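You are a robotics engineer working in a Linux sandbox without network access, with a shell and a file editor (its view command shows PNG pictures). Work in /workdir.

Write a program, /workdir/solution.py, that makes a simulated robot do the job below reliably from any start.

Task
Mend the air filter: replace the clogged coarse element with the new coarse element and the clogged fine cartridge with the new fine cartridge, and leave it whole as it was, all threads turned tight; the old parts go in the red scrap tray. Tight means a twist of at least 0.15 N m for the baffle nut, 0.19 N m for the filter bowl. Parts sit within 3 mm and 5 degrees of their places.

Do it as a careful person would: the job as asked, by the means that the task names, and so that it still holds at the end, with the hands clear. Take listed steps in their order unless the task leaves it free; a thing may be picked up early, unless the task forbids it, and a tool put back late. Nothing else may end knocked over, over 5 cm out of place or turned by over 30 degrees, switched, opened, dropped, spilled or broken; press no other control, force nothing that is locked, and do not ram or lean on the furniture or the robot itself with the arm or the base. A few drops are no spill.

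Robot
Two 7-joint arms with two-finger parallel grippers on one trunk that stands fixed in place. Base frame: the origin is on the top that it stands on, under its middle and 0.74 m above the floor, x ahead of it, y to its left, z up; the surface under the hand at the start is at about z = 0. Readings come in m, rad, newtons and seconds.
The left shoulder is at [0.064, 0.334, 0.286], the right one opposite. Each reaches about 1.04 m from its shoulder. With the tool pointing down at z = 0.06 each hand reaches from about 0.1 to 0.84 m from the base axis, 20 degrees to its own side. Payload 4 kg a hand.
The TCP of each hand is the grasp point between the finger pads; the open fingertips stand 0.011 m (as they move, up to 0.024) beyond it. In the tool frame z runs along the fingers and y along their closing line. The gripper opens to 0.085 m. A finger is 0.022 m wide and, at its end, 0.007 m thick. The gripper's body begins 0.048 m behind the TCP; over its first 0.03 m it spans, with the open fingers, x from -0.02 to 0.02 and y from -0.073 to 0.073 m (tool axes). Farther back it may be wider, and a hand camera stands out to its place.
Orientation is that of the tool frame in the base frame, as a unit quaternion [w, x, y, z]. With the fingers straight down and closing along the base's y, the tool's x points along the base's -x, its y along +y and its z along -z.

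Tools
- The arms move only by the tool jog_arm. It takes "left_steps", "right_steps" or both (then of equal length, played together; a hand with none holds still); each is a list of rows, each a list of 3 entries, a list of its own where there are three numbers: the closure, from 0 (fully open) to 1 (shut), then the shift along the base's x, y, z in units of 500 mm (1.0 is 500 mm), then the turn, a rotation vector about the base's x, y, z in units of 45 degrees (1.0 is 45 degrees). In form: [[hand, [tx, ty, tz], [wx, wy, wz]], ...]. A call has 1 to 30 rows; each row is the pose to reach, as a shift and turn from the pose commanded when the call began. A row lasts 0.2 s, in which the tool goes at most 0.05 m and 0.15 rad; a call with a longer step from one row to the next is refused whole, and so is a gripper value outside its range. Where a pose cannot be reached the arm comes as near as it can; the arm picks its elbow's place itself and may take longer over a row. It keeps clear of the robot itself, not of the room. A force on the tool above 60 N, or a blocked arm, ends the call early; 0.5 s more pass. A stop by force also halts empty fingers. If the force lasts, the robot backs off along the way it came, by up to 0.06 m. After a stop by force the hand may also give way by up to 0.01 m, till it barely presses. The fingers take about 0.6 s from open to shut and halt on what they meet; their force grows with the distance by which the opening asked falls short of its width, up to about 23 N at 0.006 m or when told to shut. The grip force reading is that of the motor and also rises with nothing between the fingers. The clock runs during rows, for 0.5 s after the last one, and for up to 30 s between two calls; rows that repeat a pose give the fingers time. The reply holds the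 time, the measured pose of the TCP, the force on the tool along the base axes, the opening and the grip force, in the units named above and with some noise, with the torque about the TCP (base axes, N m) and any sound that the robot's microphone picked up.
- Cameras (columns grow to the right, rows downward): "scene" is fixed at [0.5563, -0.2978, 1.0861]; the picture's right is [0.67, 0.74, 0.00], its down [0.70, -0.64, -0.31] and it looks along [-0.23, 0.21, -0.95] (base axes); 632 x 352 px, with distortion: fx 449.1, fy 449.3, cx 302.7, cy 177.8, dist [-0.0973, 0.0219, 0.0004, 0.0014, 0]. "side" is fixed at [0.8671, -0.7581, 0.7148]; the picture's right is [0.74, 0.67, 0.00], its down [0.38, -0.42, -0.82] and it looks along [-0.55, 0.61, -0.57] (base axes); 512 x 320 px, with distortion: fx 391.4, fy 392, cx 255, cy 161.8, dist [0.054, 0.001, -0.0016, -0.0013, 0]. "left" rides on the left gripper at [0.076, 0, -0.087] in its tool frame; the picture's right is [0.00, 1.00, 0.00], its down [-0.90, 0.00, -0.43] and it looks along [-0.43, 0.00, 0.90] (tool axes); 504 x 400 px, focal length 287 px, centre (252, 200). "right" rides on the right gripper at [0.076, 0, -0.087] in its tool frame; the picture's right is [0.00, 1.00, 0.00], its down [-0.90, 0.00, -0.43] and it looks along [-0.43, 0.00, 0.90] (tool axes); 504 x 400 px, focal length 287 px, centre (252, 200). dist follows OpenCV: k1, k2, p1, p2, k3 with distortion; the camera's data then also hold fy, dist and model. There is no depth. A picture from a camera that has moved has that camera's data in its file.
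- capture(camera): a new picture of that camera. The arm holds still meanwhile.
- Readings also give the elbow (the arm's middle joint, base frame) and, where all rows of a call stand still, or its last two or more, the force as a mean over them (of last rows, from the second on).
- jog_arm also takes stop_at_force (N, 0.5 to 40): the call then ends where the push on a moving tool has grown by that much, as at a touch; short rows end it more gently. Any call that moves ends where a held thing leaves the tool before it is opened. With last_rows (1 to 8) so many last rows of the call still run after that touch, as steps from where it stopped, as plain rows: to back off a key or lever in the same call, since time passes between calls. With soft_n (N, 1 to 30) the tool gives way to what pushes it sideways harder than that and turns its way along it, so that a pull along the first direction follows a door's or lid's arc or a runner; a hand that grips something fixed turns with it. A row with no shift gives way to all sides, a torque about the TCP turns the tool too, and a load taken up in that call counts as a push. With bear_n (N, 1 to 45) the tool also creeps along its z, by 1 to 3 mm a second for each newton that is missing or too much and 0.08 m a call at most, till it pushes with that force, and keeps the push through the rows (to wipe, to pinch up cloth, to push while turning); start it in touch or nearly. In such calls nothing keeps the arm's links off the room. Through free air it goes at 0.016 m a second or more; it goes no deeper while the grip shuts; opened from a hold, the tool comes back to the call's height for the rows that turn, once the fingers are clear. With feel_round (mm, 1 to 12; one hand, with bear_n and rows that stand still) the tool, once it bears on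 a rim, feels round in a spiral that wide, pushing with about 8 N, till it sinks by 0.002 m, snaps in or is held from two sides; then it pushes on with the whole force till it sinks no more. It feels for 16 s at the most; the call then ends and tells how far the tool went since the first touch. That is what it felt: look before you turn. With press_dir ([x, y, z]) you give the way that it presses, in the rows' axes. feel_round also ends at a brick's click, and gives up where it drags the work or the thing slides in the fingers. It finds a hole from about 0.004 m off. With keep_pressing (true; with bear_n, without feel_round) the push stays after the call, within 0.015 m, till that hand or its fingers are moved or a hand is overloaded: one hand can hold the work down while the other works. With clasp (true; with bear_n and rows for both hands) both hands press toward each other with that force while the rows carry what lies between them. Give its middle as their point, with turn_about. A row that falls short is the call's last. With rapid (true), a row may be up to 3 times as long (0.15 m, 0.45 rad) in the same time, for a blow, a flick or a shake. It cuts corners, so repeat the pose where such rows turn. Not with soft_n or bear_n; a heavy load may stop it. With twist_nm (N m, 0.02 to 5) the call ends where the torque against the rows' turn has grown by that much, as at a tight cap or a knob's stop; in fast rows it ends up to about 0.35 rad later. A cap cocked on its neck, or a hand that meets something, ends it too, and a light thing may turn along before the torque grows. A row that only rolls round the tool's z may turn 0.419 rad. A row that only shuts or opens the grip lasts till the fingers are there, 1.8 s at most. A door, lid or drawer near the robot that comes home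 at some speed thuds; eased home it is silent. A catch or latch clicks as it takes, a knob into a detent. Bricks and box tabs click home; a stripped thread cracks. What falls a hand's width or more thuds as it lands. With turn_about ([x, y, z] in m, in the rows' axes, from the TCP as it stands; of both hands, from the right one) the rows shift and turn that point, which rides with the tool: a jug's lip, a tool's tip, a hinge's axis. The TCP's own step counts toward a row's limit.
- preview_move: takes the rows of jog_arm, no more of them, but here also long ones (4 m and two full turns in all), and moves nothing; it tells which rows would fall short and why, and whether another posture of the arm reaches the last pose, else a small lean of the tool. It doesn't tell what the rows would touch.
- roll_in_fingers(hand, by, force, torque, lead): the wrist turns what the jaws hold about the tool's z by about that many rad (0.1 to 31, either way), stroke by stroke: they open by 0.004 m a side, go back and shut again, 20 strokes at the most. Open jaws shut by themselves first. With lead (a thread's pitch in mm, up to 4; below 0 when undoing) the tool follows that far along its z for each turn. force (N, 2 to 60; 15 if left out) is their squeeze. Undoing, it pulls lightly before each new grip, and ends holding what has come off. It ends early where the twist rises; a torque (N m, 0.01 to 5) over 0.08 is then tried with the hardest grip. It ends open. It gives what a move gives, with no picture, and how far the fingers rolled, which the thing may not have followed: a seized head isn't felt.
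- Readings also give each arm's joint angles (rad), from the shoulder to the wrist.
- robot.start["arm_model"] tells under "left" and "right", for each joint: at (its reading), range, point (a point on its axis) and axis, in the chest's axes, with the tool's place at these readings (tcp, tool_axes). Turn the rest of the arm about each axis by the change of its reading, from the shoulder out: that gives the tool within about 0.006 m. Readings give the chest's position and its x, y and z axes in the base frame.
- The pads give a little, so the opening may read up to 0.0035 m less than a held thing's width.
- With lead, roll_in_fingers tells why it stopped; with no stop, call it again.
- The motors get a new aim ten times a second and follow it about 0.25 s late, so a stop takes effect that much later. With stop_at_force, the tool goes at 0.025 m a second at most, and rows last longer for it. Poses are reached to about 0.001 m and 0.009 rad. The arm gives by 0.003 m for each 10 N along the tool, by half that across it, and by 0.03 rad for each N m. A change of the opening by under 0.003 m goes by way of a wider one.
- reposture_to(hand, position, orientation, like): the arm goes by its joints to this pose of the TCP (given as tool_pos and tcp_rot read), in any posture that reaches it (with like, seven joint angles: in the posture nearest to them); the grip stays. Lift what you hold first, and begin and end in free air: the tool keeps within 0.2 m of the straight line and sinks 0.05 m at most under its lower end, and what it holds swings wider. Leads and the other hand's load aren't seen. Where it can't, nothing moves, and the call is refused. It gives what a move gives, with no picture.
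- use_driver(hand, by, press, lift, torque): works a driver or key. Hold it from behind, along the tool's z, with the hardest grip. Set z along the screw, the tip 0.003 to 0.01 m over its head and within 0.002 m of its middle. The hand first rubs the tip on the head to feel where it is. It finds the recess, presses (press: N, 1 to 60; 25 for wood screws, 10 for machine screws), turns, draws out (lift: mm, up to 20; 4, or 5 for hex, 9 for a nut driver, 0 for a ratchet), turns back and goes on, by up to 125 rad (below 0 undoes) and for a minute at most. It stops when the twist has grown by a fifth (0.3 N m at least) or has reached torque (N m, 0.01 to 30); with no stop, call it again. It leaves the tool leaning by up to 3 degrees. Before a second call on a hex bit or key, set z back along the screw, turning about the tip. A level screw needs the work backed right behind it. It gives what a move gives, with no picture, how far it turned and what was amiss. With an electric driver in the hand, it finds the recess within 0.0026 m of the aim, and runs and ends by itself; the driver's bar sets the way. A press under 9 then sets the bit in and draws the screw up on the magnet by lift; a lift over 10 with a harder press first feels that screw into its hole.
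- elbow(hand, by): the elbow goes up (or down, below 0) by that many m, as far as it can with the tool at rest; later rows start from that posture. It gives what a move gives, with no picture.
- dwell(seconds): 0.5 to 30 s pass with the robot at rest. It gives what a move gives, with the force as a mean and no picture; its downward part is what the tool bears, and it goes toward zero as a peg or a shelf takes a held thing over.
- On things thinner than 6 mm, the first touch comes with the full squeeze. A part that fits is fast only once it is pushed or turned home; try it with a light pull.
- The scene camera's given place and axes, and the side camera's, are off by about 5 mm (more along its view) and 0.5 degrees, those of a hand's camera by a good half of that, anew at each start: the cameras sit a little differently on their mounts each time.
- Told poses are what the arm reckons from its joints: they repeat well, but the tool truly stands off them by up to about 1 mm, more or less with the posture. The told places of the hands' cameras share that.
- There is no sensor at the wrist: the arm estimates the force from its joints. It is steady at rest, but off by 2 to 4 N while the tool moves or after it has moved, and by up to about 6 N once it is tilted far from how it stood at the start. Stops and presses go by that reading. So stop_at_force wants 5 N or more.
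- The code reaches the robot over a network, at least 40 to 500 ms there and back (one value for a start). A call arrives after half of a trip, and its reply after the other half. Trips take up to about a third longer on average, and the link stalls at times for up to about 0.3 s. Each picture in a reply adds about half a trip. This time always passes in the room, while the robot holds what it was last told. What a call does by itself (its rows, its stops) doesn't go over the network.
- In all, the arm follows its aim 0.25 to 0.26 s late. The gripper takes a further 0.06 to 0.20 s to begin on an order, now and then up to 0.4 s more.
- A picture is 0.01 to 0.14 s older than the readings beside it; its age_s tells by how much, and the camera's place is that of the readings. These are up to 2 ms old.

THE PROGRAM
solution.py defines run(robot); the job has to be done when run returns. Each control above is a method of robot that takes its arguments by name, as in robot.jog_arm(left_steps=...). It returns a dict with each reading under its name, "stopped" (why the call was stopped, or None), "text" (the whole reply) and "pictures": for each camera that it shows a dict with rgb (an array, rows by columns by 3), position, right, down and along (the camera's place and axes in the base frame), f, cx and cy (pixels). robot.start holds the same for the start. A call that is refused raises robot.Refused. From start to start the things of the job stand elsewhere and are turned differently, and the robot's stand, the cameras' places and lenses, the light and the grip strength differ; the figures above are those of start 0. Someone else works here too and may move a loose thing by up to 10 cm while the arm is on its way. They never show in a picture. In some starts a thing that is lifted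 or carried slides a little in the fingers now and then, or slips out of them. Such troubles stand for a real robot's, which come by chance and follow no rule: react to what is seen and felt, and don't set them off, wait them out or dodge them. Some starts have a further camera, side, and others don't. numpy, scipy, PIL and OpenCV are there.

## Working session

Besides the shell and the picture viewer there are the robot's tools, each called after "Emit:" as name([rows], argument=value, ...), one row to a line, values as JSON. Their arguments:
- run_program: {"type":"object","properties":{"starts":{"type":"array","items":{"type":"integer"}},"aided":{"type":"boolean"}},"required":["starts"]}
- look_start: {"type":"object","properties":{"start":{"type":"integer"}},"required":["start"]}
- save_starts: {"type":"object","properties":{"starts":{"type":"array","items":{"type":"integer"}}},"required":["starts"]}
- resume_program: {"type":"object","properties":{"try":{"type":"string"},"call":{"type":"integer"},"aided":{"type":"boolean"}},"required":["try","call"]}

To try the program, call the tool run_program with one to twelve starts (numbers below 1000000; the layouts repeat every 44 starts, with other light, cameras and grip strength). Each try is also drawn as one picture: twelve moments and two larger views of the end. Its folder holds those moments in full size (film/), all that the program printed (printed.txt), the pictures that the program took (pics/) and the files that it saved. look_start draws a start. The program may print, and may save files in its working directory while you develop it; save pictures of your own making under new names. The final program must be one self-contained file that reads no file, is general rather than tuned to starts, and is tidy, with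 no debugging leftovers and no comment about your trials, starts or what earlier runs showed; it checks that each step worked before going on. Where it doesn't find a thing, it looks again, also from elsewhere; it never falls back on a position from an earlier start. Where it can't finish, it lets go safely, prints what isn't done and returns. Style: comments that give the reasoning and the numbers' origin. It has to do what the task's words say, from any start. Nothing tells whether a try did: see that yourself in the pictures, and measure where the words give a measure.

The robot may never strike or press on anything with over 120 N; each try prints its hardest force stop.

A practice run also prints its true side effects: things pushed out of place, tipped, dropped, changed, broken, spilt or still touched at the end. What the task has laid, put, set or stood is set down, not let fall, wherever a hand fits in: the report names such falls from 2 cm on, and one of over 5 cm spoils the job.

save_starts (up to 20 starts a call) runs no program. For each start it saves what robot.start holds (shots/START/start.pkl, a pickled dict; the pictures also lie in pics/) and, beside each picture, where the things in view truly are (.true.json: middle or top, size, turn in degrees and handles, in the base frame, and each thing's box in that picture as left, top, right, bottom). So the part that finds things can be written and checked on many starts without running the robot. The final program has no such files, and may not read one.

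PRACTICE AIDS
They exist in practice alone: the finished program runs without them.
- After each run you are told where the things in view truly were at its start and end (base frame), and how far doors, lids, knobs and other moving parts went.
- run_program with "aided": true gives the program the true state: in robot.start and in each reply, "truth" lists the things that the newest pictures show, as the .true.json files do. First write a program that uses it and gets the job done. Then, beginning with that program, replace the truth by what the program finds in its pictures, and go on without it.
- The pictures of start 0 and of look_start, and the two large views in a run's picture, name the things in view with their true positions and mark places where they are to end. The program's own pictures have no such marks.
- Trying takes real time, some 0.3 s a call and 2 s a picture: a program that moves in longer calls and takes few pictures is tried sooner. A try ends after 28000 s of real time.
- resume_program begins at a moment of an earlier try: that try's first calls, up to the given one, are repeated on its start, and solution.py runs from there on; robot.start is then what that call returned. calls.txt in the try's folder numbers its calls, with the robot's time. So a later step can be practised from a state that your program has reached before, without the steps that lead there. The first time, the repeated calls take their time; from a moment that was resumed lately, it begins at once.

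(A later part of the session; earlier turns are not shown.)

```bash
cd /workdir && cat src/a_head.py src/b_vision.py
```

```text
"""Service a two-stage air filter with a two-armed robot.

The fixed cameras give a rough map of the bench, a hand camera refines each place just before the
hand goes there, and touch gives the last millimetre. All lengths are in metres, all angles in
radians. The sizes of parts, furniture and robot were measured in pictures and by touch.
"""
import itertools
from contextlib import suppress
from dataclasses import dataclass, field, replace

import cv2
import numpy as np
from scipy.sparse.csgraph import dijkstra
from scipy.spatial.transform import Rotation

UP = np.array([0.0, 0.0, 1.0])
TURN = 2 * np.pi
FULL_OPENING = 0.085
MOST_SLIDE = 0.014  # a load that touches down this much early may just have slid in the fingers
PINCH = 0.017       # a part that is hard to get at is held this far past the TCP, by the pads' ends
HOVER = 0.135       # with the TCP this high the fingers clear any loose part, wherever it has gone

PLATE = np.array([0.125, 0.055, 0.005])     # half length, half width, thickness
STATION_OFFSET = 0.052                      # from the plate's middle to either filter
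HOUSING_TOP = 0.062
HOUSINGS = np.array([0.088, 0.035, HOUSING_TOP])    # both together, as one block on the plate
TRAY = np.array([0.085, 0.065, 0.035])      # half length, half width, height
TRAY_FLOOR = 0.004
BIN = np.array([0.075, 0.118, 0.125])       # the yellow parts bin, likewise
CAMERA = np.array([0.076, 0, -0.087])       # a hand camera's place in the tool frame
LEAFLET = np.array([0.21, 0.153, 0.265])    # half width, how far its face leans back, height


@dataclass(frozen=True)
class Kind:
    """What a kind of part is like. All are round, so a foot point and an axis give their pose."""
    radius: float
    height: float
    width: float            # the opening that the fingers read when they hold it
    grip: float             # the TCP's height above its foot when it is held
    seat: float             # its foot's height when it is fitted
    shape: tuple            # the cylinders that a camera sees: (radius, from, to)
    reversible: bool        # whether its ends are alike
    pitch: float = 0.0      # of its thread, if it has one
    travel: float = 0.0     # from where the thread takes to where it is home
    twists: tuple = ()      # tightening torques in N m: the one aimed at, then ones that will do


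# The fingertips reach 0.023 m past the TCP. The grips keep them above the bench for the flat nut,
# above the neck for the inserts and above the collar for a bowl. Of the clear bowls only the collar
# and the drain plug show. The twists are twice what the job asks, then a fifth more than it asks.
BOWL = Kind(0.0255, 0.094, 0.0485, 0.054, HOUSING_TOP, ((0.0255, 0, 0.018), (0.007, 0.079, 0.087)),
            False, 0.002, 0.004, (0.38, 0.3, 0.23))
PLUG_GRIP, PLUG_WIDTH = 0.0895, 0.0148      # pads this far from a bowl's foot just clear its dome
NUT = Kind(0.0155, 0.013, 0.0307, 0.0265, 0.096, ((0.0155, 0, 0.013),),
           True, 0.001, 0.006, (0.3, 0.24, 0.18))
ELEMENT = Kind(0.013, 0.034, 0.0257, 0.04, HOUSING_TOP, ((0.013, 0, 0.034),), True)
CARTRIDGE = Kind(0.014, 0.055, 0.028, 0.044, HOUSING_TOP, ((0.014, 0, 0.055),), False)


@dataclass(eq=False)
class Part:
    name: str
    kind: Kind
    colours: tuple              # the one that tells it apart, then any other that it has
    station: "Station"
    place: str                  # "filter", "bench", "hand", "tray" or "lost"
    foot: np.ndarray = None     # for a lost part, where it was last known to be
    axis: np.ndarray = field(default_factory=UP.copy)
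    rise: float = 0.0           # how far up its thread the turns so far should have brought it
    fallen: bool = False        # whether it has slipped from the fingers and not been held since
    elusive: bool = False       # whether a search of the whole bench has failed to find it
    crowded: bool = False       # whether its neighbours have to make room for the hand
    sure: bool = True           # whether it is known which of its ends is the foot
    misses: list = field(default_factory=list)      # places where it seemed to be, and was not

    @property
    def middle(self):
        return self.foot + self.axis * self.kind.height / 2

    @property
    def anchors(self):
        """The middles of the pieces of it that show."""
        return self.foot + np.outer(np.mean(np.array(self.kind.shape)[:, 1:], axis=1), self.axis)

    @property
    def upright(self):
        return self.axis[2] > 0.9

    @property
    def lying(self):
        return abs(self.axis[2]) < 0.5

    def span(self, pos, rot):
        """The opening at which the fingers hold it: end to end, by a bowl's plug, or across."""
        if abs(self.axis @ rot[:, 1]) > 0.7:
            return self.kind.height
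        along = (pos + PINCH * rot[:, 2] - self.foot) @ self.axis
        return PLUG_WIDTH if self.lying and along > PLUG_GRIP - 0.01 else self.kind.width

    def hold(self, pos, rot):
        """Its foot and axis in the tool frame, once the pads have centred it and lined it up."""
        middle, axis = (self.middle - pos) @ rot * (1, 0, 1), self.axis @ rot
        axis = unit(axis * ((0, 1, 0) if abs(axis[1]) > 0.7 else (1, 0, 1)))
        return middle - axis * self.kind.height / 2, axis

    def lose(self):
        """Notes that it is not where, or not as, it seemed to be."""
        self.misses.append(self.middle)
        self.place = "lost"

    def turn_over(self):
        self.foot, self.axis = self.foot + self.axis * self.kind.height, -self.axis


@dataclass(eq=False)
class Station:
    """One of the two filters on the plate."""
    side: int                   # the end of the plate that it is on
    pin: tuple                  # radius and top of the stud or spigot in its middle
    centre: np.ndarray = None
    felt: bool = False          # whether the centre was found by touch, not only seen
    arm: "Arm" = None


class Setback(Exception):
    """A step did not work; the caller may try again in another way."""


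# ------------------------------------------------------------------------------------ geometry

def rotation(vector):
    return Rotation.from_rotvec(vector).as_matrix()


def rotation_vector(matrix):
    return Rotation.from_matrix(matrix).as_rotvec()


def spin(angle):
    """Rotation (or a stack of rotations) about the vertical."""
    return rotation(np.multiply.outer(angle, UP))


def hand_rotation(yaw, lean=0.0):
    """Fingers down, closing along a level line; a positive lean raises the camera's side."""
    return spin(yaw) @ np.diag([-1.0, 1.0, -1.0]) @ rotation(np.multiply.outer(lean, [0, 1.0, 0]))


def unit(vector):
    return vector / np.maximum(np.linalg.norm(vector, axis=-1, keepdims=True), 1e-9)


def frame_along(axis):
    """A right-handed frame whose z is the given axis."""
    side = unit(np.cross(UP if abs(axis[2]) < 0.9 else [1.0, 0, 0], axis))
    return np.stack([side, np.cross(axis, side), axis], axis=1)


def grid(*ranges):
    return np.array(list(itertools.product(*ranges)), float)


def at_height(point, height):
    return np.array([point[0], point[1], height])


def apart(one, other):
    """The level distance between points."""
    return np.linalg.norm((one - other)[..., :2], axis=-1)


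def headings(count):
    """So many directions, evenly spread round the circle."""
    return np.arange(count) * TURN / count


def round_about(point, bearing, out, height):
    """Points at these bearings and level distances from a point, and these heights."""
    return (at_height(point, 0) + out[:, None] * spin(bearing)[:, :, 0]
            + np.multiply.outer(height, UP))


def placed(poses, points):
    """Points given in a thing's own frame, for each of its poses (x, y, yaw) on the bench."""
    poses = np.atleast_2d(poses)
    shift = np.pad(poses[:, :2], ((0, 0), (0, 1)))
    return np.atleast_2d(points) @ spin(poses[:, 2]).transpose(0, 2, 1) + shift[:, None]


def rectangle(half_x, half_y, height, count=12):
    along = np.linspace(-1, 1, count)
    rim = np.vstack([grid(along, (-1, 1)), grid((-1, 1), along[1:-1])])
    return np.column_stack([rim * [half_x, half_y], np.full(len(rim), height)])


def climb(score, start, step, halvings=4):
    """Pattern search for the best score near start. Returns the score and where it is."""
    best, step = np.array(start, float), np.array(step, float)
    moves = grid(*[(0, -1, 1) if size else (0,) for size in step])
    for _ in range(halvings + 1):
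        for _ in range(12):
            scores = score(best + moves * step)
            choice = np.argmax(scores)
            best += moves[choice] * step
            if choice == 0:
                break
        step /= 2
    return scores[choice], best


class Chain:
    """One arm's kinematics, for many postures at once."""

    def __init__(self, start, side):
        model = start["arm_model"][side]
        chest, origin = np.array(start["chest axes"]).T, np.array(start["chest position"])
        self.zero = np.array(model["at"])
        self.low, self.high = np.array(model["range"]).T
        self.points = np.array(model["point"]) @ chest.T + origin
        self.axes = unit(np.array(model["axis"]) @ chest.T)
        self.tcp = chest @ model["tcp"] + origin
        self.rot = rotation(rotation_vector(chest @ np.array(model["tool_axes"]).T))
        self.skews = [np.cross(np.eye(3), axis) for axis in self.axes]

    def forward(self, joints):
        """The TCP, the tool's axes, and each joint's point and axis."""
        change = (np.atleast_2d(joints) - self.zero)[:, :, None, None]
        rot, shift = np.tile(np.eye(3), (len(change), 1, 1)), np.zeros((len(change), 3))
        points, axes = [], []
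        for k, skew in enumerate(self.skews):
            points.append(rot @ self.points[k] + shift)
            axes.append(rot @ self.axes[k])
            rot = rot @ (np.eye(3) + np.sin(change[:, k]) * skew
                         + (1 - np.cos(change[:, k])) * (skew @ skew))
            shift = points[-1] - rot @ self.points[k]
        return rot @ self.tcp + shift, rot @ self.rot, np.stack(points, 1), np.stack(axes, 1)

    def inverse(self, pos, rot, near=None):
        """Joint angles for tool poses, NaN where there are none.

        The third joint, which swings the elbow, is held: at zero (elbow up) or as in near.
        """
        pos, rot = np.reshape(pos, (-1, 3)), np.reshape(rot, (-1, 3, 3))
        count = max(len(pos), len(rot))
        pos, rot = np.broadcast_to(pos, (count, 3)), np.broadcast_to(rot, (count, 3, 3))
        if near is None:
            joints = np.tile([0, 0.6, 0, 1.8, 0, 0.74, 0], (count, 1))
            out = pos - 0.3 * rot[:, :, 2] - self.points[0]
            joints[:, 0] = np.arctan2(out[:, 1], out[:, 0]) * np.sign(self.axes[0, 2])
            twist = self.forward(joints)[1].transpose(0, 2, 1) @ rot
            sense = np.sign(self.axes[6] @ self.rot[:, 2])
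            joints[:, 6] = sense * np.arctan2(twist[:, 1, 0] - twist[:, 0, 1],
                                              twist[:, 0, 0] + twist[:, 1, 1])
        else:
            joints = np.array(np.broadcast_to(near, (count, 7)))
        for _ in range(25):
            tcp, tool, points, axes = self.forward(joints)
            error = np.hstack([pos - tcp, 0.3 * rotation_vector(rot @ tool.transpose(0, 2, 1))])
            if np.abs(error).max() < 1e-4:
                break
            slopes = np.concatenate([np.cross(axes, tcp[:, None] - points), 0.3 * axes], axis=2)
            slopes[:, 2] = 0
            step = np.linalg.solve(slopes @ slopes.transpose(0, 2, 1) + 1e-4 * np.eye(7),
                                   slopes @ error[..., None])[..., 0]
            joints += step / np.maximum(1, 2 * np.abs(step).max(axis=1, keepdims=True))
        if near is None:
            joints = (joints + np.pi) % TURN - np.pi
        joints[np.abs(error).max(axis=1) > 1e-3] = np.nan
        return joints

    def usable(self, joints, slack=1.0):
        """Whether postures keep off the joints' ends.

        The wrist's roll gets the widest berth: near its end the arm swings the elbow out instead.
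        """
        berth = slack * np.array([0.15, 0.1, 0, 0.03, 0.9, 0.1, 0.6])
        stretch = slack * np.array([0, 0, 0, 0.2, 0, 0, 0])
        return ((joints > self.low + berth + stretch) & (joints < self.high - berth)).all(axis=-1)


def hand_balls(opening):
    """The hand as balls (x, y, z, radius) in the tool frame; the first twelve are the fingers."""
    tip = np.interp(opening, [0.03, 0.05, 0.07, 0.085], [0.023, 0.0205, 0.016, 0.011])
    knuckle = np.interp(opening, [0, 0.085], [0.032, 0.075])
    sides = (-1, 1)
    balls = [(x * 0.006, y * (opening / 2 + 0.0065), tip - back, 0.0065)
             for back in (0.006, 0.018, 0.030) for x in sides for y in sides]
    balls += [(x * 0.007, y * (reach - 0.014), z, 0.014) for x in sides for y in sides
              for reach, z in ((knuckle, -0.028), (knuckle / 2 + 0.036, -0.052), (0.068, -0.076))]
    balls += [(0, y * 0.02, -0.068, 0.022) for y in sides]                          # palm
    balls += [(0, 0, z, 0.04) for z in (-0.115, -0.15, -0.19, -0.23, -0.27)]        # body
    balls += [(0.08, 0, -0.095, 0.023), (0.05, 0, -0.1, 0.02), (-0.04, 0, -0.097, 0.023)]  # camera
    balls += [(0.056, y, -0.15, 0.026) for y in (-0.025, 0, 0.025)]                 # wrist camera
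    return np.array(balls)


def link_balls(points):
    """Centres and radii of balls along the upper arm and the forearm."""
    share = np.linspace(0, 1, 8)[:, None]
    upper = points[:, None, 1] + share[1:] * (points[:, None, 3] - points[:, None, 1])
    fore = points[:, None, 3] + share[1:] * (points[:, None, 5] - points[:, None, 3])
    return np.concatenate([upper, fore], axis=1), np.repeat([0.06, 0.055], 7)


def arm_balls(chain, joints, on_hand):
    """Centres (for each posture) and radii of the balls on the hand, then those of the links."""
    tcp, rot, points, _ = chain.forward(joints)
    centres, radii = link_balls(points)
    hand = on_hand[:, :3] @ rot.transpose(0, 2, 1) + tcp[:, None]
    return np.concatenate([hand, centres], axis=1), np.concatenate([on_hand[:, 3], radii])


# The robot's mast as rods (one end, the other end, radius): its foot, neck, pole, head and bracket.
MAST = [((0, 0, 0), (0, 0, 0.035), 0.053), ((0, 0, 0.035), (0, 0, 0.075), 0.04),
        ((0, 0, 0.11), (-0.155, 0, 0.74), 0.027), ((-0.15, 0, 0.78), (-0.12, 0, 0.86), 0.055),
        *[((-0.1, y, 0.1), (0.062, y, 0.1), 0.016) for y in (-0.016, 0, 0.016)]]


def column(chain):
    """An arm's column and shoulder, as rods."""
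    shoulder = at_height(chain.points[0], chain.points[1, 2])
    return [(at_height(shoulder, 0), shoulder, 0.049), (shoulder - 0.05 * UP, shoulder, 0.058)]


# -------------------------------------------------------------------------------------- vision

def ramp(value, zero, one):
    return np.clip((value - zero) / (one - zero), 0, 1)


class View:
    """A picture, sorted into colours, with the camera that took it."""
< truncated lines 334-429 >
...    depths = (centres - self.position) @ self.axes[2]
        pixels = self.project(centres)
        for k in np.argsort(-depths):
            if depths[k] > radii[k] and np.abs(pixels[k]).max() < 3000:
                size = int(self.focal[0] * radii[k] / depths[k]) + 2
                cv2.circle(self.sight, tuple(map(int, pixels[k])), size, float(depths[k]), -1)
        vivid = self.any_of(("bench", "orange", "red", "green"))
        self.sight[(vivid > 0.9) & (self.light > -0.9)] = 9

    def hull(self, corners):
        """1 for the pixels that a convex body with these corners covers, else 0."""
        pixels = np.clip(self.project(corners), -3000, 3000).astype(np.int32)
        return cv2.fillConvexPoly(np.zeros_like(self.sight), cv2.convexHull(pixels), 1)

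    def hide(self, mask, depth=0):
        self.sight = np.minimum(self.sight, np.where(mask > 0, np.float32(depth), np.float32(9)))

    def blobs(self, colour, height, least, most, gap=1):
        """Middles of the patches of a colour whose areas, at that height, lie between two sizes."""
        mask = (self.colours[colour] * self.open > 0.5).astype(np.uint8)
        mask = cv2.morphologyEx(mask, cv2.MORPH_CLOSE, np.ones((gap, gap), np.uint8))
        _, _, stats, pixels = cv2.connectedComponentsWithStats(mask)
        if len(pixels) < 2:
            return np.zeros((0, 3))
        points = self.ground(pixels[1:], height)
        scale = (points - self.position) @ self.axes[2] / self.focal[0]
        areas = stats[1:, cv2.CC_STAT_AREA] * scale ** 2
        return points[(areas > least) & (areas < most)]


def best_pose(score, seeds, reach):
    """The best pose (x, y, yaw) within reach of any seed, with its score."""
    around = np.arange(-reach, reach + 0.005, 0.012)
    offsets = grid(around, around, np.arange(0, np.pi, np.pi / 18))
    results = [(0.0, None)]
    for seed in seeds:
        poses = offsets + at_height(seed, 0)
        results += [climb(score, pose, (0.006, 0.006, 0.08), 5)
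                    for pose in poses[np.argsort(-score(poses))[:3]]]
    return max(results, key=lambda result: result[0])


def plate_score(view, bands):
    """Scores poses by an orange rim with the bench just outside and grey housings inside."""
    inner, outer = (np.vstack([rectangle(*(PLATE[:2] + side * band), PLATE[2]) for band in bands])
                    for side in (-1, 1))
    housings = rectangle(0.07, 0.022, HOUSING_TOP, 6)
    contrast = (view.colours["orange"] - view.colours["bench"]) * view.open
    return lambda poses: (view.read(contrast, placed(poses, inner)).mean(axis=-1)
                          - view.read(contrast, placed(poses, outer)).mean(axis=-1)
                          - view.share("orange", placed(poses, housings))) / 2


def fit_plate(view, pose):
    """The plate's pose as this view has it, from a rough one. None if too little of it shows."""
    around = np.arange(-0.024, 0.025, 0.008)
    poses = pose + grid(around, around, [0])
    rough = poses[np.argmax(plate_score(view, (0.006, 0.014))(poses))]
    pixel = np.linalg.norm(at_height(pose, 0) - view.position) / view.focal[0]
    score, pose = climb(plate_score(view, (1.5 * pixel, 3 * pixel)), rough, (0.004, 0.004, 0.03), 5)
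    shown = view.sees(placed(pose, rectangle(*PLATE))).mean()
    return pose if shown > 0.35 and score > 0.35 * shown else None


def nut_vote(view, plate):
    """Above zero if the blue nut shows on the plate's first filter, below zero on its second."""
    top = grid(*[np.linspace(-0.011, 0.011, 5)] * 2, [NUT.seat + NUT.height])
    first, second = (placed(plate, top + [side * STATION_OFFSET, 0, 0]) for side in (-1, 1))
    cool = np.clip(view.logs[..., 2] - view.logs[..., 0], 0, 1)
    shown = view.sees(first) & view.sees(second)
    return ((view.read(cool, first) - view.read(cool, second)) * shown).mean()


def find_plate(views):
    """The plate's pose, with its x pointing from the coarse filter to the fine one."""
    found = [best_pose(plate_score(view, (0.006, 0.014)), view.blobs("orange", 0, 0.002, 0.04, 5),
                       0.072) for view in views]
    score, pose = max(found, key=lambda result: result[0])
    if score < 0.45:
        return None
    fits = [(view, fit_plate(view, pose)) for view in views]
    vote = sum(nut_vote(view, fit) for view, fit in fits if fit is not None)
    return pose + [0, 0, np.pi * (vote < 0)] if abs(vote) > 0.15 else None


def spill(view, colour, size, margin, poses):
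    """How much of a box's colour shows just outside of it.

    Where a wall's outside shows, the colour reaches past the rim, but not past the foot as well.
    """
    rings = (placed(poses, rectangle(*(size[:2] + margin), height)) for height in (size[2], 0))
    return np.minimum(*(view.read(view.colours[colour], ring) for ring in rings)).mean(axis=-1)


def find_box(view, colour, size, seeds):
    """The score and pose of an open box of one colour."""
    rim, foot = (rectangle(*(size[:2] - 0.007), height) for height in (size[2], 0.005))
    inside = np.vstack([rim, foot[::2], rectangle(*size[:2] / 2, size[2], 4)])

    def score(poses):
        return (view.share(colour, placed(poses, inside)) - spill(view, colour, size, 0.006, poses)
                - view.share("bench", placed(poses, np.vstack([rim, foot]))))

    return best_pose(score, seeds, 0.6 * size[:2].max())


def find_tray(view):
    """The tray's score and pose; None for the pose if it does not show.

    Where an end of it is out of sight, its colour draws the fit toward what does show. So the fit
    is refined mainly by what speaks against it: bench inside of its rim, or red outside.
    """
    def agreement(poses):
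        rim = placed(poses, rectangle(*(TRAY[:2] - 0.004), TRAY[2], 24))
        return (0.3 * view.share("red", rim) - view.share("bench", rim)
                - spill(view, "red", TRAY, 0.004, poses))

    score, pose = find_box(view, "red", TRAY, view.blobs("red", TRAY[2], 0.002, 0.05, 3))
    if score < 0.45:
        return score, None
    around = np.arange(-0.04, 0.041, 0.004)
    poses = pose + grid(around, around, [0])
    return score, climb(agreement, poses[np.argmax(agreement(poses))], (0.003, 0.003, 0.03), 3)[1]


def leaflet_face(across, up):
    """Points on the leaflet's face, from the middle of its lower edge; 1 is its rim."""
    return grid(across, up)[:, [0, 1, 1]] * LEAFLET


def find_leaflet(views, plate):
    """The leaflet is a sheet that hides the bench, with bench before and beside it."""
    face = leaflet_face(np.linspace(-0.96, 0.96, 12), np.linspace(0.03, 0.97, 8))
    rim = np.vstack([leaflet_face(np.linspace(-0.96, 0.96, 16), [0.03]),
                     leaflet_face((-0.96, 0.96), np.linspace(0.03, 0.97, 8))])
    beside = np.vstack([grid(np.linspace(-0.2, 0.2, 16), [-0.01], [0]),
                        leaflet_face((-1.05, 1.05), np.linspace(0.03, 0.97, 8))])

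    def score(poses):
        return sum(view.share("paper", placed(poses, np.vstack([face, rim])))
                   - 3 * view.share("bench", placed(poses, np.vstack([face, rim])))
                   + view.share("bench", placed(poses, beside)) for view in views)

    # It stands beside the filter and faces it, so that whoever works there can read it.
    offsets = grid(np.arange(-0.3, 0.31, 0.03), np.arange(0.06, 0.42, 0.03),
                   np.arange(-0.6, 0.61, 0.15))
    poses = placed(plate, offsets)[0] + (0, 0, plate[2])
    found = [climb(score, pose, (0.015, 0.015, 0.07))
             for pose in poses[np.argsort(-score(poses))[:5]]]
    score, pose = max(found, key=lambda result: result[0])
    return pose if score > 0.6 else None


def bench_points(view):
    """Points of the bench's top that a picture shows, without specks and the dark blue sign."""
    mask = (view.colours["bench"] * view.open > 0.9) & (view.light > -0.45)
    mask = cv2.morphologyEx(mask.astype(np.uint8), cv2.MORPH_OPEN, np.ones((11, 11), np.uint8))
    pixels = 3 * np.argwhere(mask[::3, ::3])[:, ::-1]
    return view.ground(pixels) if len(pixels) else np.zeros((0, 3))


def outline(view, anchors, axes, piece, grow):
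    """Points round the silhouettes of cylinders that are grown (or shrunk) all round."""
    radius, low, high = piece
    eye = unit(view.position - anchors)
    side = unit(np.cross(axes, eye))
    front = np.cross(side, axes)
    facing = np.sign((axes * eye).sum(axis=1))[:, None]
    # The camera's side of a cylinder is outlined by its far end, the other side by its near end.
    count = 2 * int(radius / 0.0013)
    angles = np.r_[(np.arange(count) + 0.5) * TURN / count, 0, 0, 0, np.pi, np.pi, np.pi]
    ends = np.r_[-np.sign(np.sin(angles[:count])), -0.6, 0, 0.6, -0.6, 0, 0.6] * facing
    along = (low + high) / 2 + ends * ((high - low) / 2 + grow)
    ring = np.cos(angles)[:, None] * side[:, None] + np.sin(angles)[:, None] * front[:, None]
    return anchors[:, None] + along[..., None] * axes[:, None] + (radius + grow) * ring


def find_part(view, ground, part, piece, seeds):
    """Yields a standing and a lying fit (score, foot, axis) with a piece of the part at each seed.

    The height of a seed is that of what would carry the part there; ground marks such things.
    """
    kind, anchor = part.kind, np.mean(piece[1:])
    layers = np.dstack([view.logs, view.any_of(part.colours)])
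    # In the tray a part takes on much of its red. A bowl is too faint to be allowed that doubt.
    red = view.colours["red"] * (1 if kind is BOWL else 0.15)
    foreign = np.maximum(view.any_of({"green", "brown", "paper", "blue"} - set(part.colours)), red)
    foreign = np.maximum(foreign - layers[..., 3], 0)

    def pose_of(poses):
        """Feet and axes from the piece's place (x, y, z), the heading and the slope."""
        axes = np.cos(poses[:, 4:]) * spin(poses[:, 3])[:, :, 0] + np.sin(poses[:, 4:]) * UP
        return poses[:, :3] - anchor * axes, axes

    def score(poses, pieces, band):
        # Its own colours just inside of each outline and not outside, and a sharp change across it.
        total = 0
        for each in pieces:
            inner, outer = (outline(view, *pose_of(poses), each, grow) for grow in (-band, band))
            change = view.read(layers, inner) - view.read(layers, outer)
            edge = np.tanh(np.linalg.norm(change[..., :3], axis=-1) / 0.35)
            shown = view.sees(inner) & view.sees(outer)     # what is hidden is weak evidence
            total += np.where(shown, 0.4 * change[..., 3] + 0.6 * edge, 0.3).mean(axis=1)
        return total / len(pieces) - 0.05 * np.abs(np.sin(2 * poses[:, 4]))     # few lie aslant

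    def best(poses, pieces, band, steps):
        rough = poses[np.argmax(score(poses, pieces, max(band, 0.0022)))]
        return climb(lambda poses: score(poses, pieces, band), rough, steps, 3)

    def likeness(pose, band):
        # It must show, have no other thing's colour, and be on something that a part can rest on.
        feet, axes = pose_of(pose[None])
        inner, outer = (outline(view, feet, axes, piece, grow) for grow in (-band, 2 * band))
        value = (ramp(view.sees(inner).mean(), 0.2, 0.5)
                 * ramp(view.read(foreign, inner).mean(), 0.5, 0.1)
                 * ramp(view.read(ground, outer).mean(), 0.1, 0.6))
        if kind is CARTRIDGE:       # their caps are all alike, so a side that shows has to fit
            eye, axis = unit(view.position - pose[:3]), axes[0]
            side = (pose[:3] + np.linspace(-0.015, 0.015, 9)[:, None] * axis
                    + kind.radius * unit(eye - (eye @ axis) * axis))
            value *= max(ramp(view.share(part.colours[0], side), 0, 0.25),
                         ramp(abs(eye @ axis), 0.95, 0.98))
        return value

    around, yaws = np.linspace(-0.018, 0.018, 10), headings(96)
    for seed in seeds:
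        band = max(0.0012, 1.4 * np.linalg.norm(seed - view.position) / view.focal[0])
        start = np.r_[seed, 0, 0]
        standing = best(start + grid(around, around, [anchor], [0], [np.pi / 2]), kind.shape, band,
                        (0.002, 0.002, 0, 0, 0))
        # A lying part is found by the piece and then swung round it; its far end may be propped up.
        pose = best(start + grid(around, around, [kind.radius], yaws[:48:4], [0]), [piece], band,
                    (0.002, 0.002, 0, 0.08, 0))[1]
        slopes = {0, 0.2 * np.sign(kind.height / 2 - anchor)}
        lying = best(pose + grid([0], [0], [0], yaws, slopes), kind.shape, band,
                     (0.002, 0.002, 0, 0.04, 0))
        for value, pose in (standing, lying):
            (foot,), (axis,) = pose_of(pose[None])
            yield value * likeness(pose, band), foot, axis


def find_plug(view, centre):
    """A filter's axis, from its bowl's black drain plug. None if that does not show near centre."""
    def score(points):
        feet = np.column_stack([points, np.full(len(points), BOWL.seat)])
        axes = np.tile(UP, (len(feet), 1))
        inner, outer = (view.read(view.light, outline(view, feet, axes, BOWL.shape[1], grow))
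                        for grow in (-0.0012, 0.0012))
        return np.tanh((outer - inner) / 0.3).mean(axis=1)

    around = np.arange(-0.039, 0.04, 0.0015)        # the rough map can be off by 0.025 m
    points = centre[:2] + grid(around, around)
    value, point = climb(score, points[np.argmax(score(points))], (0.001, 0.001), 2)
    return at_height(point, 0) if value > 0.7 else None


def find_foot(view, part):
    """1 if a cartridge's bore is at its supposed foot, -1 if not, 0 if neither end shows well."""
    facing = part.axis @ unit(view.position - part.middle)
    end = part.middle + np.sign(facing) * part.axis * part.kind.height / 2
    ring = spin(headings(16))[:, :, 0] @ frame_along(part.axis).T
    middle, rim = (end + np.vstack([radius * ring for radius in radii])
                   for radii in ((0.001, 0.003), (0.0085, 0.0105)))
    if abs(facing) < 0.4 or np.linalg.norm(view.position - end) > 0.36 or not view.sees(rim).all():
        return 0
    # The bore is darker than the cap by 0.5 to 1.4 in logarithms; a closed cap varies by 0.2.
    bore = np.median(view.read(view.light, rim)) - np.median(view.read(view.light, middle)) > 0.35
    return 1 if bore == (facing < 0) else -1


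def part_seeds(view, ground, part, piece, points):
    """Those of a raster of points, 4 mm apart, at which a piece of a part stands out most."""
    def blur(layer, size):
        raster = view.read(layer * view.open, points + height * UP)
        return cv2.GaussianBlur(raster, (0, 0), size * piece[0] / 0.004)

    height = min(np.mean(piece[1:]), part.kind.radius)      # the lower of standing and lying
    colour = view.colours[part.colours[0]]
    contrast = (blur(colour, 0.7) - blur(colour, 2)) * ramp(blur(ground, 2), 0.05, 0.4)
    peaks = (contrast == cv2.dilate(contrast, np.ones((9, 9), np.uint8))) & (contrast > 0.03)
    return points[peaks][np.argsort(-contrast[peaks])]
```

```bash
cd /workdir && sed -n 1,300p src/d_room.py
```

```text
# ---------------------------------------------------------------------------------------- room

class Room:
    """What is known of the workplace."""

    def __init__(self):
        self.plate = self.tray = self.leaflet = self.bin = None     # poses (x, y, yaw)
        self.bin_score = 0.2                # how well the bin has been seen
        self.extent = np.zeros((2, 2))      # the bench's corners in the plate's frame
        self.cells = grid(np.arange(-0.7, 1.1, 0.02), np.arange(-1.0, 1.0, 0.02), [0])
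        self.bare = np.zeros(len(self.cells), bool)     # cells that were seen to be plain bench
        self.taken = []         # places where a load has met something that was not seen
        self.coarse, self.fine = Station(-1, (0.003, 0.106)), Station(1, (0.006, 0.083))
        self.coarse_bowl = Part("coarse filter's bowl", BOWL, ("dark",), self.coarse, "filter")
        self.fine_bowl = Part("fine filter's bowl", BOWL, ("dark",), self.fine, "filter")
        self.nut = Part("baffle nut", NUT, ("blue",), self.coarse, "filter")
        self.old_element = Part("clogged element", ELEMENT, ("brown",), self.coarse, "filter")
        self.new_element = Part("new element", ELEMENT, ("white",), self.coarse, "lost")
        self.old_cartridge = Part("clogged cartridge", CARTRIDGE, ("brown", "dark"), self.fine,
                                  "filter")
        self.new_cartridge = Part("new cartridge", CARTRIDGE, ("green", "dark"), self.fine, "lost")
        self.parts = [self.coarse_bowl, self.fine_bowl, self.nut, self.old_element,
                      self.new_element, self.old_cartridge, self.new_cartridge]

    def set_plate(self, pose):
        self.plate = pose
        for station in (self.coarse, self.fine):
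            self.set_station(station, placed(pose, [station.side * STATION_OFFSET, 0, 0])[0, 0])

    def doubt_plate(self):
        """Has the filter looked for anew, unless a hand has already felt where it is."""
        if not self.coarse.felt:
            self.plate = None

    def set_station(self, station, centre):
        station.centre = at_height(centre, 0)
        for part in self.parts:
            if part.station is station and part.place == "filter":
                self.seat(part)

    def seat(self, part):
        part.place, part.axis = "filter", UP
        part.foot = at_height(part.station.centre, part.kind.seat)

    def local(self, pose, points):
        return (points - at_height(pose, 0)) @ spin(pose[2])

    def within(self, pose, half, points):
        return (np.abs(self.local(pose, points)[..., :2]) < half[:2]).all(axis=-1)

    def on_bench(self, points):
        flat = self.local(self.plate, points)[..., :2]
        return ((flat > self.extent[0]) & (flat < self.extent[1])).all(axis=-1)

    def under_leaflet(self, points):
        if self.leaflet is None:
            return np.zeros(len(points), bool)
        flat = self.local(self.leaflet, points)[:, :2]
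        return (np.abs(flat - (0, 0.1)) < (0.2, 0.08)).all(axis=1)

    def raster(self, height):
        """Points 4 mm apart all over the bench, in rows and columns."""
        x, y = np.meshgrid(*(np.arange(low, high, 0.004) for low, high in self.extent.T))
        points = np.dstack([x, y, np.full_like(x, height)])
        return points @ spin(self.plate[2]).T + at_height(self.plate, 0)

    def in_tray(self, point):
        return self.tray is not None and self.within(self.tray, TRAY, point)

    def allowed(self, points):
        """Those of the points at which a part may be set down."""
        circles = [(point, 0.04) for point in self.taken]
        circles += [(part.middle, 0.14) for part in self.parts if part.crowded]
        for middle, radius in circles:
            points = points[apart(points, middle) > radius]
        return points

    def floor(self, point):
        """The height of what would carry a part that had come to rest at this point."""
        if self.within(self.plate, HOUSINGS - 0.001, point):
            return HOUSING_TOP
        return PLATE[2] * self.within(self.plate, PLATE, point) + TRAY_FLOOR * self.in_tray(point)

    def landing(self, kind, foot, axis):
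        """The foot and axis with which a part comes to rest, if it is let go at this pose."""
        middle, stands = foot + axis * kind.height / 2, abs(axis[2]) > 0.5
        sense = 1 if kind.reversible else np.sign(axis[2])
        axis = sense * UP if stands else unit(at_height(axis, 0))
        height = self.floor(middle) + (kind.height / 2 if stands else kind.radius)
        return at_height(middle, height) - axis * kind.height / 2, axis

    def hide_decoys(self, view):
        """The brass ports and the leaflet's drawings look like parts; one may show before them."""
        for side in (-1, 1):
            port = grid((side * 0.088, side * 0.11), (-0.009, 0.009), (0.026, 0.044))
            view.hide(view.hull(placed(self.plate, port)[0]), 7)
        if self.leaflet is not None:
            corners = [leaflet_face((-1.04, 1.04), (-0.02, 1.03)),
                       grid((-LEAFLET[0], LEAFLET[0]), [0.193], [0])]
            view.hide(view.hull(placed(self.leaflet, np.vstack(corners))[0]), 7)

    def hide_lookalikes(self, view, part):
        """Hides what could be taken for this part, and marks the pixels of what it can rest on."""
        def covered(pose, size):
            return view.hull(placed(pose, grid((-1, 1), (-1, 1), (0, 1)) * size)[0])

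        for other in self.parts:
            alike = (set(other.colours) & set(part.colours)
                     or (other.kind is CARTRIDGE and "white" in part.colours))      # by its cap
            if alike and other is not part and other.place in ("filter", "bench", "tray"):
                balls = part_balls(other.kind, other.foot, other.axis)[:, :3]
                view.hide(view.hull(balls + 0.4 * (balls - other.middle)))
        housings = covered(self.plate, HOUSINGS)
        # Corners of the plate and the bin, and the bin's label, pass for parts; these come last.
        lures = (self.plate, PLATE, ["brown"]), (self.bin, BIN, ["brown", "white"])
        for pose, size, colours in lures:
            if pose is not None and part.colours[0] in colours and not part.elusive:
                view.hide(covered(pose, size + 0.006) - housings)
        # Bits of the grey housings would pass for a white or a dark part, but not for the others.
        vivid = part.colours[0] not in ("white", "dark")
        return np.maximum(view.any_of(("bench", "red", "orange")), vivid * housings)

    def note_bin(self, view):
        """Keeps the best sight of the parts bin. One from afar is never the best there can be."""
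        limit = 0.62 if view.position[2] > 0.55 else 1.0
        seeds = view.blobs("orange", 0.06, 0.002, 0.1, 3)
        seeds = seeds[self.on_bench(seeds) & ~self.within(self.plate, PLATE + 0.08, seeds)]
        if self.bin_score < limit:
            score, pose = find_box(view, "orange", BIN, seeds)
            if score > self.bin_score:
                self.bin, self.bin_score = pose, min(score, limit)

    def note_bench(self, view):
        """Widens the known extent of the bench, and notes where it is bare."""
        points = self.local(self.plate, bench_points(view))[:, :2]
        if len(points) > 200:
            low, high = np.percentile(points, (0.1, 99.9), axis=0)
            self.extent = np.array([np.minimum(self.extent[0], low),
                                    np.maximum(self.extent[1], high)])
        self.bare |= view.read(view.colours["bench"] * view.open, self.cells) > 0.8

    def note_clutter(self, view, point):
        """Notes what a close view shows not to be bench, within a hand's width of a point."""
        other = view.read((1 - view.colours["bench"]) * view.open, self.cells) > 0.8
        self.bare &= ~(other & (apart(self.cells, point) < 0.05))

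    def filter_body(self):
        return [block(self.plate, (0, 0, 0), PLATE, 0.002),
                block(self.plate, (0, 0, 0), HOUSINGS, 0.003),
                block(self.plate, (0, 0, 0), (0.085, 0.05, 0.03), 0.002),           # their clamps
                block(self.plate, (0, 0, 0.035), (0.11, 0.009, 0.009), 0.003)]      # their ports

    def solids(self, skip=()):
        """All that the arms must keep clear of, but for the parts and stations in skip."""
        solids = [rod(*item) for item in MAST]
        if self.plate is None:      # nothing is known yet, so all that is low counts as taken
            return solids + [box(np.zeros(3), (2, 2, 0.28), np.eye(3), 0)]
        # The bench stands in a corner: walls run behind the leaflet and beyond the fine filter.
        solids += [block(self.plate, (self.extent[1, 0] + 0.5, 0, 0), (0.5, 3, 3), 0),
                   block(self.plate, (0, self.extent[1, 1] + 0.51, 0), (3, 0.5, 3), 0)]
        solids += self.filter_body()
        if self.leaflet is not None:    # its face, its back and the hollow between them
            solids += [block(self.leaflet, LEAFLET * (0, 0.5, 0.5), (LEAFLET[0], 0.002, 0.153),
                             0.012, tip=-np.pi / 6),
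                       block(self.leaflet, (0, 0.172, 0.13), (LEAFLET[0], 0.02, 0.133), 0.012),
                       block(self.leaflet, (0, 0.12, 0), (LEAFLET[0], 0.06, 0.09), 0.012)]
        for x, y in ((-1, 0), (1, 0), (0, -1), (0, 1)) if self.tray is not None else ():
            solids.append(block(self.tray, (TRAY - 0.003) * (x, y, 0),
                                np.where((x, y, 0), 0.003, TRAY), 0.004))
        if self.bin is not None:        # a poor fit may be off by 0.07 m, a good one by 0.015 m
            solids.append(block(self.bin, (0, 0, 0), BIN,
                                np.interp(self.bin_score, (0.45, 0.65), (0.07, 0.015))))
        for station in (self.coarse, self.fine):
            if station not in skip:
                solids.append(drum(station.centre, UP, 0.022, 0.071, 0.002))        # the neck
                solids.append(drum(station.centre, UP, *station.pin, 0.002))
        solids += [drum(part.foot, part.axis, part.kind.radius, part.kind.height, 0.003)
                   for part in self.parts
                   if part.place in ("filter", "bench", "tray") and part not in skip
                   and not (part.place == "filter" and part.station in skip)]
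        return solids


# ------------------------------------------------------------------------------------ planning

LYING = (np.pi / 2, -np.pi / 2)     # how far a part is tipped when it lies


@dataclass
class Reach:
    """A pose to work at, which the hand enters and leaves along a straight line."""
    arm: Arm
    pos: np.ndarray
    rot: np.ndarray
    lift: np.ndarray        # from it to where the hand arrives
    opening: float          # of the fingers, when they are not holding
    postures: np.ndarray    # above it, and at it
    cost: float
    turn: float = 0.0       # how far the hand may roll there

    @property
    def above(self):
        return self.pos + self.lift


def in_field(pos, rot, points):
    """For each pose of a hand, which points are in its camera's picture, clear of the fingers."""
    local = (points - pos[:, None]) @ rot - CAMERA
    along, down = local @ (-0.43, 0, 0.9), local @ (-0.9, 0, -0.43)
    return (np.abs(local[..., 1]) < 0.7 * along) & (np.abs(down + 0.25 * along) < 0.3 * along)


class Planner:
    """Chooses poses that an arm can reach with room to spare."""

    def __init__(self, room, arms):
        self.room, self.arms = room, arms
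        self.failed = []        # reaches that the hand did not get to, so others are better

    def other(self, arm):
        return self.arms[arm is self.arms[0]]

    def solids(self, arm, skip=()):
        """Of the other arm only the column counts here; the rest of it can make way."""
        return self.room.solids(skip) + self.other(arm).column

    def furniture(self, skip=()):
        return self.room.solids(skip) + [solid for arm in self.arms for solid in arm.column]

    def rate(self, arm, pos, rot, lift, on_hand, skip, slack=0.0):
        """Postures above and at each pose, and a cost that grows as room gets short."""
        pos, chain, solids = np.broadcast_to(pos, (len(rot), 3)), arm.chain, self.solids(arm, skip)
        (high, low), cost = np.full((2, len(rot), 7), np.nan), np.full(len(rot), np.inf)
        hand = on_hand[:, :3] @ rot.transpose(0, 2, 1) + pos[:, None]
        good = gaps(solids, hand, on_hand[:, 3]).min(axis=1) + slack > 0
        if good.any():
            low[good] = chain.inverse(pos[good], rot[good])
            good &= chain.usable(low)
        if good.any():
            high[good] = chain.inverse((pos + lift)[good], rot[good], low[good])
            good &= chain.usable(high)
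        if good.any():
            way = np.linspace(low[good], high[good], 4).reshape(-1, 7)
            room, height = (value.reshape(4, -1) for value in arm.clearance(way, on_hand, solids))
            clear = (room + slack * np.array([[1], [1], [0.5], [0]]) > 0) & (height > -0.001)
            cost[good] = np.where(clear.all(axis=0),
                                  3 * np.maximum(1 - room.min(axis=0) / 0.025, 0) ** 2
                                  + 0.05 * high[good, 6] ** 2
                                  + 0.1 * np.abs(high[good, 6] - arm.joints[6]), np.inf)
        for reach in self.failed:
            near = (np.linalg.norm(pos - reach.pos, axis=1) < 0.06) & (reach.arm is arm)
            cost += near * (1 + 2 * ((rot * reach.rot).sum(axis=(1, 2)) > 1 + 2 * np.cos(0.45)))
        return np.stack([high, low], axis=1), cost

    def sweep(self, arm, pos, height, opening, skip, turns):
        """An upright reach at which the hand can roll by one of the turns; larger is better."""
        count, lift = 32, height * UP
        rot = hand_rotation(headings(count))
        postures, cost = self.rate(arm, pos, rot, lift, hand_balls(opening), skip)
        options = []
        for turn in turns:
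            steps = round(turn / TURN * count)
            passed = [np.roll(cost, -step) for step in range(min(steps, 0), max(steps, 0) + 1)]
            worst = np.max(passed, axis=0) + 0.3 * cost + abs(turns[0]) - abs(turn)
            k = np.argmin(worst)
            options.append(Reach(arm, pos, rot[k], lift, opening, postures[k], worst[k],
                                 steps * TURN / count))
        best = min(options, key=lambda reach: reach.cost)
        return best if np.isfinite(best.cost) else None

    def at_filter(self, part, arm, sense):
        """The reach for taking a part off the filter (sense 1) or putting it on (sense -1)."""
        kind, station = part.kind, part.station
        # Up there a load clears the pin and the parts beneath it, and empty fingers clear the part.
        lift = max(station.pin[1] - kind.seat, kind.height - kind.grip + 0.021) + 0.02
        turns = sense * np.array([2.75, 2.35, 1.95, 1.55, 1.0] if kind.pitch else [0.0])
        return self.sweep(arm, at_height(station.centre, kind.seat + kind.grip), lift,
                          kind.width + 0.018, (station,), turns)

    def from_above(self, part, arm, foot):
        """The reach for taking a standing part with two grips that cross."""
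        kind = part.kind
        options = [self.sweep(arm, foot + kind.grip * UP, HOVER - kind.grip, kind.width + spare,
                              (part,), (1.57, -1.57, 1.0, -1.0)) for spare in (0.024, 0.014)]
        options = [reach for reach in options if reach]
        return min(options, key=lambda reach: reach.cost - 80 * reach.opening, default=None)

    def ways(self, part, cramped):
        """The ways of holding a part: the leans, yaws and rolls that will do, and points on it.

        In a cramped place the hand may be rolled round a lying part, and a bowl taken by its plug.
        """
        kind, heading = part.kind, np.arctan2(part.axis[1], part.axis[0])
        leans = (0, 0.3, -0.3, 0.6, -0.6, 0.8, -0.8, 1.0) + cramped * (-1.0,)
        if not part.lying:
            return [(leans, headings(24), [0], [part.foot + (kind.grip - PINCH) * UP])]
        shares = (1, 0.7, 1.3) + cramped * (0.4, 1.6)
        rolls = (0,) + cramped * (-0.45, -0.25, 0.25, 0.45)
        # One end may be propped up, but a grip as low as for a level part does no harm.
```

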